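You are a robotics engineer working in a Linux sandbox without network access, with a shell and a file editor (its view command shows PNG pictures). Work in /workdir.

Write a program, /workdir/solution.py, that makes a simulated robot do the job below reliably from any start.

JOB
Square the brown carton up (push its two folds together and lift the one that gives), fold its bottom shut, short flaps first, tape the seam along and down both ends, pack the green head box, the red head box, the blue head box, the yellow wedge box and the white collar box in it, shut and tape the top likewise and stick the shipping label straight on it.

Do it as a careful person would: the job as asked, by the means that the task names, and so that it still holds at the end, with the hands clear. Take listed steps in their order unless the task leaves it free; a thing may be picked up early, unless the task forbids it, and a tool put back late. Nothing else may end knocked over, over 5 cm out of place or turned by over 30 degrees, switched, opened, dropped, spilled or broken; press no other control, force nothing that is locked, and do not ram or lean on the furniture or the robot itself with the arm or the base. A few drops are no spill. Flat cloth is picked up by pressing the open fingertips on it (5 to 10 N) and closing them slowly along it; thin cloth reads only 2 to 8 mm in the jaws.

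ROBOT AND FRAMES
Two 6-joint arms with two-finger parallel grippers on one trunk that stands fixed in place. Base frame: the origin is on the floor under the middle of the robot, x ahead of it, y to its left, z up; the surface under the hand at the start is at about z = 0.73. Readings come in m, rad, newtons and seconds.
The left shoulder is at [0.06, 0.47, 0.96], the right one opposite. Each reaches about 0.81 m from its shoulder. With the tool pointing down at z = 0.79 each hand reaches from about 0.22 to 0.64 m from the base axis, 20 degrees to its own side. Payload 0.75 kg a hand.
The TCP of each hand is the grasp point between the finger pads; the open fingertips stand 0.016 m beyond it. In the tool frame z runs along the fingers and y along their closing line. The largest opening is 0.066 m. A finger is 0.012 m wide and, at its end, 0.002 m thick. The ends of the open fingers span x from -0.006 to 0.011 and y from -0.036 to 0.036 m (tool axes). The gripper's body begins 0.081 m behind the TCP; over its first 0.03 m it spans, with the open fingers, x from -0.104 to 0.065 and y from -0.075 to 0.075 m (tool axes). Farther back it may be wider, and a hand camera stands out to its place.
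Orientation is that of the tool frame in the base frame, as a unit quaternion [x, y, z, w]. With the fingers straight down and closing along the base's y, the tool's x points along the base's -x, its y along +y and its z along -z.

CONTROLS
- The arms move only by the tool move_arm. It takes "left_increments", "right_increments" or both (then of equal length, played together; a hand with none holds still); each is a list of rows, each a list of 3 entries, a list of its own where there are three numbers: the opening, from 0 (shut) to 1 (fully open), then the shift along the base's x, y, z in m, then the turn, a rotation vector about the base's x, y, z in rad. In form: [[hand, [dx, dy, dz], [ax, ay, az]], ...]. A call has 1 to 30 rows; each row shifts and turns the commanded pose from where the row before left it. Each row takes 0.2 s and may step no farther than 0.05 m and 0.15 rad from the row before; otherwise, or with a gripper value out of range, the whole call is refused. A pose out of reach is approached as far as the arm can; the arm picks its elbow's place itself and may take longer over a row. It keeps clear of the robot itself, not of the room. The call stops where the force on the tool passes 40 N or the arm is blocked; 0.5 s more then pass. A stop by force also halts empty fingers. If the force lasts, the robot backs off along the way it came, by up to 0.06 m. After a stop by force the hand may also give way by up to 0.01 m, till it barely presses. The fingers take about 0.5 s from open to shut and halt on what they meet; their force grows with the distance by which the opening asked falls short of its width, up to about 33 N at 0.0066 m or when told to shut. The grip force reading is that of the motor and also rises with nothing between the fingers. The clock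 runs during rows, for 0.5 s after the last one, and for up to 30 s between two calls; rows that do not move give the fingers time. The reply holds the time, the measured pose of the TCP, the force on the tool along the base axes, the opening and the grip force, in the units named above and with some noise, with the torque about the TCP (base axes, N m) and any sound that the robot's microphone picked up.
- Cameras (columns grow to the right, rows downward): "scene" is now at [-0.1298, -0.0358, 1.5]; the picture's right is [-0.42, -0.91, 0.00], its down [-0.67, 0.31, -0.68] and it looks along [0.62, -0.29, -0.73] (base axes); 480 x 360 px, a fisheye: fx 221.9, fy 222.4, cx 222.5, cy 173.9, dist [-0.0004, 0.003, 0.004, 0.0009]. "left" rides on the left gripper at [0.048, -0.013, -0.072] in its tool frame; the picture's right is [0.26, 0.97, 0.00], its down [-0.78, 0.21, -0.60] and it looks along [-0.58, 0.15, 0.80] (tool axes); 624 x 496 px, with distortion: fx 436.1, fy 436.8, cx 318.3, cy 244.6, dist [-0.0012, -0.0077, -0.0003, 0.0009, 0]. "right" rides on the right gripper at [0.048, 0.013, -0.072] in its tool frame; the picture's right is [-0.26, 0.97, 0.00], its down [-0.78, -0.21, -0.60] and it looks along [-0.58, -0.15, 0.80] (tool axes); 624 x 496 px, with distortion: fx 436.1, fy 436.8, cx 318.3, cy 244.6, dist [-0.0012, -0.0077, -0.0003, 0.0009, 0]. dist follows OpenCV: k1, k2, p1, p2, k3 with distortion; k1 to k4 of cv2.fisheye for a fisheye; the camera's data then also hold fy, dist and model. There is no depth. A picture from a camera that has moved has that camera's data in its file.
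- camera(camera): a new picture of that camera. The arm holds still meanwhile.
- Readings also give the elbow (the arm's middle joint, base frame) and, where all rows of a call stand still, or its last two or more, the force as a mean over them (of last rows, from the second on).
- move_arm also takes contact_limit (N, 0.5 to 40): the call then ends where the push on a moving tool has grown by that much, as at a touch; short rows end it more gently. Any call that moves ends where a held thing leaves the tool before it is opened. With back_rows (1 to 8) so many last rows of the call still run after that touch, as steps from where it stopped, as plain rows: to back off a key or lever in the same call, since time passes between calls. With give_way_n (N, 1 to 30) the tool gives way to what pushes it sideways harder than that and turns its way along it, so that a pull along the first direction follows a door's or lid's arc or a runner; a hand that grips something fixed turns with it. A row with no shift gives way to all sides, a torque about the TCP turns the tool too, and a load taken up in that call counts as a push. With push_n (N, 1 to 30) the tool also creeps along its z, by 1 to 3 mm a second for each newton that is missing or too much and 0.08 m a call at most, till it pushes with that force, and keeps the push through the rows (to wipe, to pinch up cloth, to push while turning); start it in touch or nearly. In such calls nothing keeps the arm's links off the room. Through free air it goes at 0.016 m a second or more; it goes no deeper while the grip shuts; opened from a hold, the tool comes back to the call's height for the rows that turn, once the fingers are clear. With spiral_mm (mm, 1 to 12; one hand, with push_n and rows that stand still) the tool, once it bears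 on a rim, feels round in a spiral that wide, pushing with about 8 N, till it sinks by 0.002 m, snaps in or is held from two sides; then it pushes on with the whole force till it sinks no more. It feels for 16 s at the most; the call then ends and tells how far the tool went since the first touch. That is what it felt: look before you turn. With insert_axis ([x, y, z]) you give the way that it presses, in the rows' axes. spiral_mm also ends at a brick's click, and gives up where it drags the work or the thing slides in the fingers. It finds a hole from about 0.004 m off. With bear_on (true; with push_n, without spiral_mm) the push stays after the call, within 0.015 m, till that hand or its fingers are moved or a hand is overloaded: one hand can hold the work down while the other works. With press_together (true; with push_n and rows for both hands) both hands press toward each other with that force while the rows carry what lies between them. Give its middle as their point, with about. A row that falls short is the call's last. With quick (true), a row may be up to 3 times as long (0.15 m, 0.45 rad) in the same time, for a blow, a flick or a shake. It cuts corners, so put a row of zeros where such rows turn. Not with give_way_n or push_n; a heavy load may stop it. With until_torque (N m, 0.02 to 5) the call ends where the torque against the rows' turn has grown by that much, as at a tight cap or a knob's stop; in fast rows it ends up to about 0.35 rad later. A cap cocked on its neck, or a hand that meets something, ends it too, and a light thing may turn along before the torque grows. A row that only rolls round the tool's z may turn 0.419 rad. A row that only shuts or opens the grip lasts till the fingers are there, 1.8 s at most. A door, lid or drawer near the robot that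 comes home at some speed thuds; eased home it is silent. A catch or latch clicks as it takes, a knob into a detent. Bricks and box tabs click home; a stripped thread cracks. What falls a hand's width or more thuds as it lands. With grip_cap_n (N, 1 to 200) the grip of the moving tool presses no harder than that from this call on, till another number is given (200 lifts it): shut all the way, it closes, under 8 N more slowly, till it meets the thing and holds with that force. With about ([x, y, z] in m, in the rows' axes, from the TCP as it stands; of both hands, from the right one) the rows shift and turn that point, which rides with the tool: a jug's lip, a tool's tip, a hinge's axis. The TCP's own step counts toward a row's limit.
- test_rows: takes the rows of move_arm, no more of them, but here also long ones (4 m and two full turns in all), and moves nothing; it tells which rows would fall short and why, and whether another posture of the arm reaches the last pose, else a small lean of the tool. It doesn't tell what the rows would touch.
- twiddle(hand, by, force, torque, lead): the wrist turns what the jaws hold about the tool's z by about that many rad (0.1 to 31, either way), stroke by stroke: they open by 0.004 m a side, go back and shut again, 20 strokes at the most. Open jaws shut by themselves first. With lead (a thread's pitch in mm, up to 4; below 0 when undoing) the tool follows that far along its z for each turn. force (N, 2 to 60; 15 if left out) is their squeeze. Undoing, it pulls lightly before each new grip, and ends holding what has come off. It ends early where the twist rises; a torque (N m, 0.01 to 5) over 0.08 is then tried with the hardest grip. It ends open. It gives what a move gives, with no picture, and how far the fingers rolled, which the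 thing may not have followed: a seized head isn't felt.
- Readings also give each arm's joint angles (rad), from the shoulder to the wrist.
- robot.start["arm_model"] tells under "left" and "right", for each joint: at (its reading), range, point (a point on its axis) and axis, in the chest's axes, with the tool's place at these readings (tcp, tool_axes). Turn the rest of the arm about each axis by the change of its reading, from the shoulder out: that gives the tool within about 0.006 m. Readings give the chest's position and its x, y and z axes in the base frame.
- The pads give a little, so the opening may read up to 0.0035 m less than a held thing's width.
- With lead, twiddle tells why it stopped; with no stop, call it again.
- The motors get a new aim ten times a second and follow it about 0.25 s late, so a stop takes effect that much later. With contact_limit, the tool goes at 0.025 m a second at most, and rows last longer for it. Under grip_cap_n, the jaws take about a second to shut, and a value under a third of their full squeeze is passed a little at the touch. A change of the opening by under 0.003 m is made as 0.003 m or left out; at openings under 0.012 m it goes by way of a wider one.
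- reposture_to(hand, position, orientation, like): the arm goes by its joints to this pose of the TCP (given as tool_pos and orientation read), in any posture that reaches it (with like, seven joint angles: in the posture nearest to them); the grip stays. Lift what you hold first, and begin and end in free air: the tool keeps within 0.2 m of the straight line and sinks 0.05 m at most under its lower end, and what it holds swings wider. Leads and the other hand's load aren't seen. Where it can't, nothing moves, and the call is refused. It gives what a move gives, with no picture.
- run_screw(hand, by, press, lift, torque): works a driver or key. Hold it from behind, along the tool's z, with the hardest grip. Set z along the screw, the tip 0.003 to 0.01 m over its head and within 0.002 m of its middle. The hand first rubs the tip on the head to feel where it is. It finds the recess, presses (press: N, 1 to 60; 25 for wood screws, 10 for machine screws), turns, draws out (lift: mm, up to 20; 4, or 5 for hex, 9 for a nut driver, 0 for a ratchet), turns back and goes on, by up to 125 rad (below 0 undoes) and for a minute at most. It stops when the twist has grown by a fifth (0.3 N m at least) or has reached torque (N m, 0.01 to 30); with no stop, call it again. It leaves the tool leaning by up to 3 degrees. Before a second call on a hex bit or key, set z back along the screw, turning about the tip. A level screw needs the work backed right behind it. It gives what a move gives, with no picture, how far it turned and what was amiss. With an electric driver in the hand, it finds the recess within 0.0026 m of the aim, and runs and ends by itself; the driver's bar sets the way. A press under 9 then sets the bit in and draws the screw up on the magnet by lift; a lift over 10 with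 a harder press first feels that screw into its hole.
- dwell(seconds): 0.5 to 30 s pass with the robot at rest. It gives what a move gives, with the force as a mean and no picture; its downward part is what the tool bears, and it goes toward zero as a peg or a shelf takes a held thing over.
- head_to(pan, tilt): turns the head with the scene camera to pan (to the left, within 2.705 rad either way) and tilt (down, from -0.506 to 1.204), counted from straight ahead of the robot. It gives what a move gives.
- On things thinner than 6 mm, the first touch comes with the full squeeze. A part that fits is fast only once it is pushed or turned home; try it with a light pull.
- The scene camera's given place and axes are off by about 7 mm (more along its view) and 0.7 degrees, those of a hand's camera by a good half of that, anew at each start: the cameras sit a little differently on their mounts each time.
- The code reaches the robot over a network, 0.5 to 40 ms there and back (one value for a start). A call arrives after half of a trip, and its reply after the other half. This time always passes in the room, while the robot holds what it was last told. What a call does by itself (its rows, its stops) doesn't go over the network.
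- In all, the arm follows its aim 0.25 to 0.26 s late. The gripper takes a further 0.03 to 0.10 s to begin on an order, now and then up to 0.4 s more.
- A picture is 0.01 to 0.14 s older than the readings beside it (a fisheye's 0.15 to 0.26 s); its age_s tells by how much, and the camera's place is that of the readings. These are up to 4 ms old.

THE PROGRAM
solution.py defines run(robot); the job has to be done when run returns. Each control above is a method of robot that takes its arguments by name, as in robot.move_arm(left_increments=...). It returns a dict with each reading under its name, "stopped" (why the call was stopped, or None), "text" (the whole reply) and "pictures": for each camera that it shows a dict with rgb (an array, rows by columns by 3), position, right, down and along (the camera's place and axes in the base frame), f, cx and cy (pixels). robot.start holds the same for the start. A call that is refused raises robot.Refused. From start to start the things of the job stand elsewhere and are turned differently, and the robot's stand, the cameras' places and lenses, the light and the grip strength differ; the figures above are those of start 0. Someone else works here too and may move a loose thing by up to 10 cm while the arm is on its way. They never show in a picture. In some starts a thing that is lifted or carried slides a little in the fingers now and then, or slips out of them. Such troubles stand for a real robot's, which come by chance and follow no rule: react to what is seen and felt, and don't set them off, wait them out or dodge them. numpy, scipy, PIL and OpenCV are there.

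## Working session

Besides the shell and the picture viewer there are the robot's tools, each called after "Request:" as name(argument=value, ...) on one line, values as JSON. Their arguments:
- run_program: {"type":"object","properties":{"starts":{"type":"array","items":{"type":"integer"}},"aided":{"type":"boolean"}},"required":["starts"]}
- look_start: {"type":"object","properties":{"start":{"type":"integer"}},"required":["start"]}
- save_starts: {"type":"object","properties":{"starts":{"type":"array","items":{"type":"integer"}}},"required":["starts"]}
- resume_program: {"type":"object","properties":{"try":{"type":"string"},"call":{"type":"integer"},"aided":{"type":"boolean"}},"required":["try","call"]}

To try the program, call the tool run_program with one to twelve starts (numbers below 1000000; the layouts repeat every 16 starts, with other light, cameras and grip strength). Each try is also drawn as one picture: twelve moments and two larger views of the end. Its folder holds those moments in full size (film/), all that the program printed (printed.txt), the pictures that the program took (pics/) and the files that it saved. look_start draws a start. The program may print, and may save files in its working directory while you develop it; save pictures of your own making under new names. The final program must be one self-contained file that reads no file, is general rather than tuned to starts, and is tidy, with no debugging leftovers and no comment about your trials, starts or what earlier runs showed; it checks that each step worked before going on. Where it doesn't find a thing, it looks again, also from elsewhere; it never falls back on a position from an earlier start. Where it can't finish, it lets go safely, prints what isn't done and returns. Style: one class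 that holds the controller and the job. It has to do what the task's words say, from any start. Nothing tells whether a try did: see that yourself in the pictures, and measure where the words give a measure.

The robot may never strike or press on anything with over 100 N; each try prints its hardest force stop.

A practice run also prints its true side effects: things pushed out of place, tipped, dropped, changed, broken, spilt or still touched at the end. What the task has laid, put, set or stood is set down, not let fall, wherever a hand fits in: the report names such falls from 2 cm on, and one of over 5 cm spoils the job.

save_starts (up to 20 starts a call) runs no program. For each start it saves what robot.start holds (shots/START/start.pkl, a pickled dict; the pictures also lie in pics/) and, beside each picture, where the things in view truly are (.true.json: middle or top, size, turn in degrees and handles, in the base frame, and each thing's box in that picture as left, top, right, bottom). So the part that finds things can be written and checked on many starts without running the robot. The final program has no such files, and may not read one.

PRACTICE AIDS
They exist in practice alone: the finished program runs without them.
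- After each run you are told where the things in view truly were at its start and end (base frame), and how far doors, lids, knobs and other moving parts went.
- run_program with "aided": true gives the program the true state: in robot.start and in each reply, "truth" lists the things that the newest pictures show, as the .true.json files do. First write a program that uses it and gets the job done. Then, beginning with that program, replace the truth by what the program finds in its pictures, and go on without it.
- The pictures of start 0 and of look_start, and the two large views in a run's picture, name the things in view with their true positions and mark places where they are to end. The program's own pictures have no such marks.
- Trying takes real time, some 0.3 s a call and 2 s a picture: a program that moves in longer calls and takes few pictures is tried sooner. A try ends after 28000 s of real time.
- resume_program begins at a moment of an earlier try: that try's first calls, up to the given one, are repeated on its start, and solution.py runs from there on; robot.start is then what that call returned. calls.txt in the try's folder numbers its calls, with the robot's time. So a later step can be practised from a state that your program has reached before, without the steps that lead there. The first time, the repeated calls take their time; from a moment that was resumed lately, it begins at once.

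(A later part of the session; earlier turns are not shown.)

```bash
cd /workdir; wc -l src/*.py; cat src/80_tape.py; cat dev/x.py; cat dev/h.py
```

```text
   50 src/00_head.py
  169 src/10_geom.py
  127 src/20_kin.py
  248 src/30_vis.py
  228 src/40_ctrl.py
  153 src/50_see.py
  155 src/60_boxes.py
  143 src/70_square.py
  148 src/75_flaps.py
  130 src/80_tape.py
 1551 total

    # Taping. The gun hangs nose down from the right hand and goes from right to left.

    def hold_gun(self, in_hand):
        self.in_hand, self.contact['right'] = in_hand, apply(in_hand, ROLLER)
        self.load['right'] = np.column_stack([apply(in_hand, GUN_BALLS[:, :3]), GUN_BALLS[:, 3]])
        self.weight['right'] = (apply(in_hand, (.1, .01, 0)), 5.)

    @staticmethod
    def gun_arc(place):
        """The tool's poses as the gun, with its nose on the table, swings in the fingers till it leans on the hand."""
        gun = flat(place, TABLE + GUN_HEIGHT)
        nose, axes = apply(gun, (.24, 0, -GUN_HEIGHT)), (gun @ GUN_GRIP)[:3, :3]
        arm = apply(gun, GUN_GRIP[:3, 3]) - nose
        return [pose(nose + rotation(gun[:3, 1] * a) @ arm, axes) for a in np.linspace(0, math.radians(GUN_SWING + 8), 6)]

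    def gun_place(self, place):
        """The place, turned a little about the grip if the wrist cannot turn that far."""
        trials = [np.r_[place[:2] + ((rz(place[2]) - rz(place[2] + turn)) @ GUN_GRIP[:3, 3])[:2], place[2] + turn]
                  for turn in (0, 4, -4, 8, -8, 12)]
        return max(trials, key=lambda trial: min(self.ease('right', self.gun_arc(trial)), .06))

    def take_gun(self):
        for _ in range(6):
            expected = self.places['gun']
            self.grip['right'] = 1.
            self.go('right', eye_at('right', apply(flat(expected), (.09, 0, GUN_HEIGHT)), .24, aim(expected[2] + 20, 25, 180)))
            if not self.refind(self.look('right'), 'gun'):
                self.seek('gun')
            if np.linalg.norm((self.places['gun'] - expected) / (.02, .02, 12)) > 1:
                continue
            grasp, *arc = self.gun_arc(self.gun_place(self.places['gun']))
            self.grip['right'] = .7
            self.go('right', shifted(grasp, UP * .07))
            self.settle('right', tries=2)
            if not self.move({'right': grasp}, speed=.08):
                self.settle('right', tries=3)
                self.jaws('right', 0, rows=6, grip_cap_n=14)
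                if .017 < self.width('right') < .028:
                    self.hold_gun(inverse(pose(GUN_GRIP[:3, 3], ry(-GUN_SWING)) @ turned(GUN_GRIP[:3, :3])))
                    REP('gripped')
                    self.glide({'right': arc}, speed=.05)
                    self.jaws('right', 0, grip_cap_n=200)
                    REP('swung')
                    self.glide({'right': shifted(arc[-1], UP * .03)})
                    del self.places['gun']
                    return
                self.jaws('right', .045, grip_cap_n=200)
            self.glide({'right': shifted(grasp, UP * .07)})
        raise RuntimeError('the tape gun could not be picked up')

    def lay_gun(self, place):
        place = self.gun_place(place)
        arc = self.gun_arc(place)[::-1]
        self.go('right', shifted(arc[0], UP * .03), room=.015)
        self.settle('right', within=.004, tries=1)
        self.glide({'right': arc[:2]}, speed=.05)
        self.glide({'right': arc[2:]}, speed=.05, grip_cap_n=14)
        REP('laid')
        self.contact['right'] = TIP
        self.let_go('right', .05)
        self.places['gun'] = place
        self.glide({'right': shifted(arc[-1], UP * .07)}, grip_cap_n=200)

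    def see_gun(self, *cameras):
        """Measures how the gun sits in the hand."""
        def in_hand(x):
            return nudged(self.in_hand @ pose(GUN_GRIP[:3, 3]), x) @ pose(-GUN_GRIP[:3, 3])

        def model(x):
            return gun_layers(tool @ in_hand(x))

        views, tool = [self.look(camera) for camera in cameras], self.tool('right')
        x = search(views, model, np.zeros(6), (.015, 0, 0, 0, .2, 0), 3)
        self.hold_gun(in_hand(fit(views, model, x, (.01, .002, .004, .05, .1, .03))[0]))

    def roller(self, x, z, lean=0):
        """The tool's pose that has the roller on the seam's line; the gun's nose leans along the way."""
        axes = ry(-lean) @ np.column_stack([-UP, -X, Y])
        return self.rim() @ tip_at((x, 0, z), axes, ROLLER) @ inverse(self.in_hand)

    def tape(self, lean):
        rim = self.rim()
        along = rim[:3, 0]

        def both_flaps(z, x=.07):
            return rim @ tip_at((x, 0, z), aim(180, 45))

        def far_flap(z):
            return rim @ tip_at((.08, -.058, z), aim(148, 66, -40))

        def roll(*stops, push=0 * UP):
            self.glide({'right': [self.roller(*stop) for stop in stops]}, speed=.04, push={'right': push})
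            REP(str(stops[-1]))

        self.grip['left'] = 1.
        self.go('right', self.roller(-.155, .01, lean))
        self.go('left', eye_at('left', apply(rim, (-.23, 0, .12)), .36, rim[:3, :3] @ aim(180, 50)))
        self.see_gun('scene', 'left')
        MARK('gun seen')
        self.glide({'left': both_flaps(.07)})
        self.settle('left', tries=2)
        self.glide({'left': both_flaps(.004)}, speed=.04, push={'left': -UP * 13})
        roll((-.14, -.062, lean))
        self.settle('right')
        roll((-.125, -.062, lean), push=along * 8)
        self.rest(1)
        roll((-.125, .008, lean), push=along * 6)
        roll((-.122, .022, lean), (-.1, .022, lean))
        self.settle('right')
        roll((-.1, .015, lean), push=-UP * 8)
        roll((-.01, .015), push=-UP * 8)
        self.glide({'left': both_flaps(.03)}, speed=.04)
        self.grip['left'] = .15
        self.glide({'left': [both_flaps(.04, .1), far_flap(.035)]})
        self.settle('left', tries=2)
        self.glide({'left': far_flap(.004)}, speed=.04, push={'left': -UP * 12})
        MARK('half')
        roll((.105, .015, -20), push=-UP * 7)
        roll((.125, .02, -25), (.136, .005, -32), (.136, -.008, -38))
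        self.settle('right')
        MARK('over')
        roll((.125, -.01, -40), push=-along * 6)
        roll((.125, -.02, -48), (.125, -.066, -48), push=-along * 6)
        self.sounds = ''
        for lean in (-38, -28, -18):
            if 'snap' not in self.sounds:
                roll((.125, -.07, lean), push=-along * 6)
        roll((.15, -.06, -25), (.15, .04, -15))
        self.glide({'left': far_flap(.06)})
from h import *
def run(robot):
    R,J,mark,rep=begin(robot,'066_start1',224)
    J.carry(BOTTOM_TAPING); mark('carried')
    J.take_gun(); mark('gun')
    J.tape(20); mark('taped')
    J.lay_gun(GUN_REST); J.park(); J.see_carton()
    W=J.rim()
    J.go('left',eye_at('left',apply(W,(.11,0,-.02)),.2,W[:3,:3]@aim(180,25))); J.look('left')
    J.go('right',eye_at('right',apply(W,(-.11,0,-.02)),.2,W[:3,:3]@aim(0,25))); J.look('right'); mark('end')
"""development harness for the real program"""
import pickle, os, time, glob, traceback, numpy as np, cv2
import warnings; warnings.filterwarnings("ignore")
import real; from real import *
import harness
from harness import load
np.set_printoptions(precision=3,suppress=True,linewidth=200)
NAMES={'green':'green head box','red':'red head box','blue':'blue head box','yellow':'yellow wedge box','white':'white collar box','label':'shipping label','carton':'brown carton','gun':'red tape gun'}
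f=lambda v,k=1000:' '.join(f'{x*k:.0f}' for x in v)
class Rec(harness.Rec):
    def __getattr__(s,name):
        fn=getattr(s.r,name)
        def call(**kw):
            r=fn(**kw); s.n+=1
            if 'truth' in r: s.truth=r['truth']
            pickle.dump((s.n,name,kw,r),s.f); s.f.flush()
            if r.get('stopped') and 'contact_limit' not in kw: print(f'   [{s.n}] stopped:',r['stopped'][:110])
            for k in r:
                if 'out of reach' in k: print(f'   [{s.n}]',k[:10],'SHORT',str(r[k])[:90])
            if r.get('heard','rip').replace('rip','').strip(', '): print(f'   [{s.n}] heard',r['heard'])
            return r
        return call
def true_place(R,k):
    t=R.T().get(NAMES[k])
    if t and k=='carton': print('   ',tcarton(R,R.J))
    if t: return np.r_[(t['handles'][0] if k=='gun' else t['centre'])[:2],t['yaw']+{'carton':180,'label':90}.get(k,0)]
def err(R,J,k):
    t=true_place(R,k); p=J.places.get(k)
    return '?' if t is None or p is None else f'{(p[0]-t[0])*1000:.0f},{(p[1]-t[1])*1000:.0f},{wrap(p[2]-t[2],180 if k in BOXES else 360):.0f}'
def tcarton(R,J):
    try: C,sh,fl=harness.true_carton(R)
    except Exception: return 'true?'
    x=C[:3,0]*np.sign(C[1,0]); hd=np.degrees(np.arctan2(x[1],x[0])); E=J.carton_pose(J.places['carton'],J.corner)
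    up='b' if C[2,2]<0 else 't'; sh=90 if sh is None else sh
    tilt=np.degrees(np.arccos(min(1,np.abs(C[2,:3]).max())))
    return f"true({f(C[:3,3])} h{hd:.0f} c{sh:.0f} t{tilt:.0f}) {up}[{' '.join(f'{fl[w+up]:.0f}' if w+up in fl else '?' for w in ('brfl' if (C[:3,1]@rz(hd)[:,1])<0 else 'frbl'))}] err({f(E[:3,3]-C[:3,3])} h{J.places['carton'][2]-hd:.0f}) est c{J.corner:.0f} [{f(J.upper,1)}]"
def show(view,layers,gain=1.3):
    im=np.clip(view['rgb'][...,::-1]*gain,0,255).astype(np.uint8).copy(); im[view['blind']>0]//=2; im[...,2][view['blind']>0]+=50
    for c,parts in layers:
        for poly,*_ in contours(view,view['pose'],parts,.02): cv2.polylines(im,[np.round(np.clip(poly,-9000,9000)*16).astype(np.int32)],True,(0,255,0),1,shift=4)
    return im
DRY=False
def begin(robot,run=None,n=None):
    R=Rec(robot); R.J=J=CartonPacker(R); t0=time.time()
    if run:
        p=sorted(glob.glob(f'/workdir/runs/{run}*/state_{n}.pkl'),key=len)[0]; J.__dict__.update(pickle.load(open(p,'rb'))); R.n=n
    def mark(name=''):
        pickle.dump({k:v for k,v in J.__dict__.items() if k!='robot' and not callable(v)},open(f'state_{R.n}.pkl','wb')); print(f'== {name} @{R.n} t={J.reply.get("time_s")} real={time.time()-t0:.0f}')
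    def rep(tag='',hands=HANDS):
        print(R.n,tag,*[f"{h[0].upper()}({f(apply(J.tool(h),TIP))}) e({f(-J.miss(h)[:3])}) F({f(J.reply[h+'_wrist_force'],1)}) w{J.width(h)*1000:.0f}" for h in hands],'|',gunrep(R,J) if len(J.load['right'])>9 else tcarton(R,J))
    see=J.see_carton
    def see_carton(*a,**k):
        m=see(*a,**k); print(R.n,'see',f'{m:.2f}',tcarton(R,J)); return m
    J.see_carton=see_carton
    seeg=J.see_gun
    def see_gun(*a):
        m=seeg(*a); print(R.n,'see gun',gunrep(R,J),'in hand',f(difference(GUN_GRIP,inverse(J.in_hand))[:3]),f(difference(GUN_GRIP,inverse(J.in_hand))[3:],57.3)); return m
    J.see_gun=see_gun
    ref=J.refind
    def refind(view,name):
        ok=ref(view,name)
        if view['camera']!='scene' or not ok or name=='carton': print(R.n,'refind',name,view['camera'],ok,f(J.places[name][:2]),round(J.places[name][2]),'err',err(R,J,name))
        return ok
    J.refind=refind
    if DRY:
        robot.bind(J); J.see_gun=J.see_carton=lambda *a,**k:1.; J.look=lambda c:None; J.refind=lambda v,n:True
        def touch(hand,expected,*a,**k): J.glide({hand:expected}); return 0.
        J.touch=touch
    real.REP=rep; real.MARK=mark
    return R,J,mark,rep
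def gunrep(R,J):
    try: G=harness.true_gun(R,J.tool('right')@J.in_hand)
    except Exception: G=None
    if G is None: return 'gun?'
    W=J.rim()
    try: C=harness.true_carton(R)[0]; x=C[:3,0]*np.sign(C[1,0]); W=pose(C[:3,3]+UP*.048,rz(bearing(x)))
    except Exception: pass
    E=J.tool('right')@J.in_hand; g=inverse(W)@G
    return f"roller({f(apply(g,ROLLER))}) psi{np.degrees(np.arctan2(g[0,0],-g[2,0])):.0f} ax({f(g[:3,2],100)}) est-true({f(W[:3,:3].T@(apply(E,ROLLER)-apply(G,ROLLER)))})"
```

```bash
cd /workdir; cat src/00_head.py src/10_geom.py src/20_kin.py
```

```text
"""Squares, tapes, packs and labels a carton with two arms.

Poses are 4 x 4 matrices in the base frame. Lengths are in metres, forces in newtons, joint angles in
radians and all other angles in degrees.
"""
import math
from itertools import product

import cv2
import numpy as np
from scipy.ndimage import map_coordinates
from scipy.spatial.transform import Rotation

X, Y, UP = np.eye(3)
HANDS = ('left', 'right')
OTHER = {'left': 'right', 'right': 'left'}
SIDE = {'left': 1, 'right': -1}

# The arms.
SHOULDER = {hand: np.array([.06, .47 * SIDE[hand], .96]) for hand in HANDS}
UPPER_ARM, FOREARM, TOOL, ELBOW_BEND = .3059, .3, .1997, .1957
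LIMITS = np.array([[-3.054, 3.054], [-1.815, 1.2217], [.035, 3.106],
                   [-3.054, 3.054], [-1.8326, 2.199], [-3.054, 3.054]])
SERVO_GIVE = 1 / np.array([75., 260., 150., 38., 95., 40.])  # rad per N m, seen by the motors
LINK_GIVE = np.array([0, .0002, .0005, .006, .005, 0])  # rad per N m, unseen by the motors
DROOP = np.array([0, .0027, .0028, .01, .01, 0])  # rad per N m of the arm's own weight
STICTION = np.array([.003, .003, .002, .003, .003, .004])  # rad
LOADED_STICTION = np.array([0, .0009, .0015, 0, 0, 0])  # rad per N m of the arm's own weight
STRIDE = np.array([1, 1, .8, .45, .45, .3])  # how much of the arm each joint swings
JAW = .066
TIP = np.array([.0035, 0, .017])
LENS = {hand: (np.array([.048, -.013 * SIDE[hand], -.072]), np.array([-.58, .15 * SIDE[hand], .8]))
        for hand in HANDS}
FINGER_BALLS = np.array([[.0035, .002, .011, .006], [.002, .006, -.005, .01],
                         [0, .011, -.025, .015], [-.003, .016, -.05, .02]])
PALM_BALLS = np.array(
    [[x, y, -.095, .022] for x in (-.02, .01) for y in (-.055, -.028, 0, .028, .055)]
    + [[-.085, 0, -.108, .034], [-.05, 0, -.12, .025], [.05, .013, -.08, .018], [.05, -.013, -.08, .018],
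       [0, 0, -.135, .04], [0, 0, -.17, .04], [0, 0, -.2, .045]])

# The things.
TABLE = .73
LENGTH, WIDTH, HEIGHT, FLAP, BOARD = .22, .15, .096, .076, .0035
BOXES = {'green': (.092, .03, .03), 'red': (.098, .033, .033), 'blue': (.104, .035, .035),
         'yellow': (.07, .04, .03), 'white': (.08, .045, .028)}
BOX_WEIGHTS = {'green': 3., 'red': 4., 'blue': 5., 'yellow': 1., 'white': 1.}
LABEL, FEEDER = (.114, .076), (.118, .12, .075)
GUN_HEIGHT = .029  # of its handle's middle as it lies; the gun's x runs from there to its nose
ROLLER = np.array([.231, -.0326, 0])
ROLL = np.array([.1285, .0265, 0])


# Geometry.

def unit(v):
    return np.asarray(v, float) / np.linalg.norm(v)


def cos(degrees):
    return math.cos(math.radians(degrees))


def sin(degrees):
    return math.sin(math.radians(degrees))


def rx(a):
    return np.array([[1, 0, 0], [0, cos(a), -sin(a)], [0, sin(a), cos(a)]])


def ry(a):
    return np.array([[cos(a), 0, sin(a)], [0, 1, 0], [-sin(a), 0, cos(a)]])


def rz(a):
    return np.array([[cos(a), -sin(a), 0], [sin(a), cos(a), 0], [0, 0, 1]])


def rotvec(matrix):
    return Rotation.from_matrix(matrix).as_rotvec()


def rotation(vector):
    return cv2.Rodrigues(np.array(vector, float))[0]


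def wrap(angle, period=360):
    return (angle + period / 2) % period - period / 2


def pose(position=(0, 0, 0), axes=None):
    frame = np.eye(4)
    frame[:3, 3] = position
    if axes is not None:
        frame[:3, :3] = axes
    return frame


def turned(axes):
    return pose(axes=axes)


def flat(place, height=TABLE):
    """The pose of a place on the table, given as x, y and heading."""
    return pose([place[0], place[1], height], rz(place[2]))


def bearing(vector):
    return math.degrees(math.atan2(vector[1], vector[0]))


def inverse(frame):
    return pose(-frame[:3, :3].T @ frame[:3, 3], frame[:3, :3].T)


def apply(frame, points):
    return np.asarray(points, float) @ frame[:3, :3].T + frame[:3, 3]


def shifted(frame, step):
    return pose(frame[:3, 3] + step, frame[:3, :3])


def nudged(frame, twist):
    return frame @ pose(twist[:3], rotation(twist[3:]))


def difference(a, b):
    """The shift and the rotation vector from pose a to pose b."""
    return np.r_[b[:3, 3] - a[:3, 3], rotvec(b[:3, :3] @ a[:3, :3].T)]


def moved(frame, twist):
    return pose(frame[:3, 3] + twist[:3], rotation(twist[3:]) @ frame[:3, :3])


def blend(a, b, share):
    return moved(a, difference(a, b) * share)


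def aim(toward, tilt=0, roll=0):
    """Tool axes: straight down, leaned by tilt to point toward a heading, then rolled."""
    return rz(toward) @ ry(180 - tilt) @ rz(roll)


def tip_at(point, axes, tip=TIP):
    return pose(np.asarray(point, float) - axes @ tip, axes)


def eye_at(hand, point, distance, axes):
    """The tool pose from which that hand's camera looks at a point."""
    place, along = LENS[hand]
    return tip_at(point, axes, place + distance * unit(along))


# Shapes are lists of convex parts, each an array of its corners.

CUBE = np.array([[x, y, z] for x in (-.5, .5) for y in (-.5, .5) for z in (-.5, .5)])


def slab(size, middle=(0, 0, 0)):
    return CUBE * size + middle


def drum(middle, radius, low, high):
    return np.array([[radius * cos(a), radius * sin(a), z] for a in range(0, 360, 15) for z in (low, high)]) + middle


def placed(frame, parts):
    return [apply(frame, part) for part in parts]


def bounds(frame, parts):
    """A box round parts that are given in a frame, as its pose and half its size."""
    low, high = np.vstack(parts).min(0), np.vstack(parts).max(0)
    return frame @ pose((low + high) / 2), (high - low) / 2


def region(low, high):
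    return bounds(pose(), [low, high])


def carton_parts(corner=90., upper=(0, 0, 0, 0), lower=(0, 0, 0, 0)):
    """Walls and flaps about the carton's middle, in the order -y, -x, +y, +x; a flap is shut at 90 degrees."""
    long, short = X * LENGTH, np.array([-cos(corner), sin(corner), 0]) * WIDTH
    ring = np.array([long, 0 * long, short, short + long]) - (long + short) / 2
    parts = []
    for k in range(4):
        run = ring[(k + 1) % 4] - ring[k]
        size = np.linalg.norm(run)
        wall = pose(ring[k] + run / 2, rz(bearing(run))) @ pose(Y * BOARD / 2)
        half = HEIGHT / 2 - .004 * (k % 2)
        parts.append(apply(wall, slab((size, BOARD, 2 * half))))
        for end, angle in ((1, upper[k]), (-1, lower[k])):
            hinge = wall @ pose(UP * end * half, rx(end * angle))
            parts.append(apply(hinge, slab((size - .006, BOARD, FLAP), UP * end * FLAP / 2)))
    return parts


def lying_pose(place, corner):
    """The carton lying on a long wall, whose middle is at the place and whose left fold is toward its heading."""
    return flat(place, TABLE + BOARD) @ pose([-cos(corner) * WIDTH / 2, 0, sin(corner) * WIDTH / 2], rx(90))


def gun_layers(frame):
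    handle = np.vstack([slab((.134, .022, .022), X * .002), slab((.134, .013, .031), X * .002)])
    return [('red', placed(frame, [handle, drum(ROLL, .0375, .025, .026)])),
            ('brown', placed(frame, [drum(ROLL, .053, -.0255, .0255)]))]


def feeder_layers(place):
    """The place is that of the label; its heading leads from the loose end to the feeder."""
    label = slab((*LABEL, .0002), UP * FEEDER[2])
    body = slab(FEEDER, (.026, 0, FEEDER[2] / 2))
    return [('paper', placed(flat(place), [label])), ('grey', placed(flat(place), [label, body]))]


def box_layers(name, place, floor=TABLE):
    return [(name, placed(flat(place, floor), [slab(BOXES[name], UP * BOXES[name][2] / 2)]))]


# Kinematics.

def chain(hand, q):
    """The tool's pose, and a point on each joint's axis with its direction."""
    s, d = -SIDE[hand], np.degrees(q)
    waist = rz(s * d[0])
    elbow = SHOULDER[hand] + waist @ ry(d[1] + math.degrees(ELBOW_BEND))[:, 2] * UPPER_ARM
    forearm = waist @ ry(d[1] + d[2])
    wrist = elbow + forearm[:, 2] * FOREARM
    palm = forearm @ rz(s * d[3]) @ ry(d[4])
    points = np.array([SHOULDER[hand], SHOULDER[hand], elbow, elbow, wrist, wrist])
    axes = np.array([s * UP, waist[:, 1], waist[:, 1], s * forearm[:, 2], palm[:, 1], s * palm[:, 2]])
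    return pose(wrist + palm[:, 2] * TOOL, palm @ rz(s * d[5])), points, axes


def forward(hand, q):
    return chain(hand, q)[0]


def solve(hand, frame, near=None, bend=1):
    """Joint angles for a tool pose, or None: those nearest to near, else those with the wrist bent that way."""
    s, wrist = -SIDE[hand], frame[:3, 3] - frame[:3, 2] * TOOL - SHOULDER[hand]
    reach = np.linalg.norm(wrist)
    if not .05 < reach < UPPER_ARM + FOREARM - 1e-4:
        return None
    waist, pitch = math.atan2(wrist[1], wrist[0]), math.acos(wrist[2] / reach)
    upper = pitch - math.acos((UPPER_ARM ** 2 + reach ** 2 - FOREARM ** 2) / (2 * UPPER_ARM * reach))
    fore = pitch + math.acos((FOREARM ** 2 + reach ** 2 - UPPER_ARM ** 2) / (2 * FOREARM * reach))
    m = (rz(math.degrees(waist)) @ ry(math.degrees(fore))).T @ frame[:3, :3]
    found = []
    for b in (bend,) if near is None else (1, -1):
        q = np.array([s * waist, upper - ELBOW_BEND, fore - upper + ELBOW_BEND,
                      s * math.atan2(b * m[1, 2], b * m[0, 2]), b * math.acos(np.clip(m[2, 2], -1, 1)),
                      s * math.atan2(b * m[2, 1], -b * m[2, 0])])
        if near is None:
            return q
        q[[3, 5]] += 2 * np.pi * np.round((near - q)[[3, 5]] / (2 * np.pi))
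        found.append(q)
    return min(found, key=lambda q: np.abs(q - near).sum())


def margin(q):
    """How far the joints are from their limits and the elbow from being straight."""
    return -1. if q is None else min(np.min(q - LIMITS[:, 0]), np.min(LIMITS[:, 1] - q), q[2] - .55)


def gravity(hand, q):
    """The torque of the arm's own weight on each joint."""
    tool, points, axes = chain(hand, q)
    shoulder, elbow, wrist = points[::2]
    masses = ((.8, shoulder + .7 * (elbow - shoulder), 2), (.7, (elbow + wrist) / 2, 3),
              (1., wrist + .085 * tool[:3, 2] - .008 * tool[:3, 0], 6))
    torque = np.zeros(6)
    for mass, middle, joints in masses:
        arm = middle - points[:joints]
        torque[:joints] += 9.81 * mass * (arm[:, 0] * axes[:joints, 1] - arm[:, 1] * axes[:joints, 0])
    return torque


def hand_balls(opening):
    finger = FINGER_BALLS + [0, opening / 2, 0, 0]
    return np.vstack([finger, finger * [1, -1, 1, 1], PALM_BALLS])


def arm_balls(hand, q, balls):
    """Middles and radii of balls that cover the arm, with the given ones at its tool."""
    tool, points, _ = chain(hand, q)
    shoulder, elbow, wrist = points[::2]
    shares = np.arange(6)[:, None] / 6
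    middles = [apply(tool, balls[:, :3]), elbow + shares * (wrist - elbow), shoulder + shares[4:] * (elbow - shoulder)]
    return np.vstack(middles), np.r_[balls[:, 3], .055, .045, .04, .04, .04, .04, .05, .05]


def distances(points, boxes):
    """The signed distance from each point to the nearest of the boxes."""
    frames, halves = np.array([frame for frame, _ in boxes]), np.array([half for _, half in boxes])
    excess = np.abs((points - frames[:, None, :3, 3]) @ frames[:, :3, :3]) - halves[:, None]
    return (np.linalg.norm(np.maximum(excess, 0), axis=2) + np.minimum(excess.max(2), 0)).min(0)


def plan(start, goal, gap, room):
    """Joint-space waypoints whose gap to the surroundings is room, and near the ends as wide as they allow."""
    ends = ((start, gap(start)), (goal, gap(goal)))
    random = np.random.default_rng(0)

    def apart(a, b):
        return np.linalg.norm((a - b) * STRIDE, axis=-1)

    def free(a, b):
        steps = np.linspace(a, b, int(apart(a, b) / .03) + 2)[1:]
        return all(gap(q) >= min(room, *(g - .002 + .08 * apart(q, end) for end, g in ends)) for q in steps)

    if free(start, goal):
        return [start, goal]
    trees = ([[start]], [[goal]])
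    for attempt in range(2000):
        q = start + (goal - start) * random.random() + random.normal(size=6) * (.25 + attempt * .001) / STRIDE ** .5
        q = np.clip(q, LIMITS[:, 0] + .1, LIMITS[:, 1] - .1)
        if abs(q[4]) < .3 or q[4] * start[4] < 0 and q[4] * goal[4] < 0 or margin(q) < 0:
            continue
        halves = []
        for tree in trees:
            branch = tree[apart(np.array([b[-1] for b in tree]), q).argmin()]
            short = branch[-1] + (q - branch[-1]) * min(1, .15 / apart(branch[-1], q))
            if free(branch[-1], q):
                tree.append(branch + [q])
                halves.append(tree[-1])
            elif abs(short[4]) > .15 and free(branch[-1], short):
                tree.append(branch + [short])
        if len(halves) == 2:
            break
    else:
        return None
    way = halves[0] + halves[1][-2::-1]
    for _ in range(25):
        (i, u), (j, v) = (divmod(share, 1) for share in np.sort(random.random(2)) * (len(way) - 1))
        i, j = int(i), int(j)
        a, b = way[i] + u * (way[i + 1] - way[i]), way[j] + v * (way[j + 1] - way[j])
        if i < j and min(abs(a[4]), abs(b[4])) > .15 and free(a, b):
            way = way[:i + 1] + [a, b] + way[j + 1:]
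    kept = [0]
    while kept[-1] < len(way) - 1:
        i = kept[-1]
        kept.append(next((j for j in range(len(way) - 1, i + 1, -1) if free(way[i], way[j])), i + 1))
    return [way[i] for i in kept]
```

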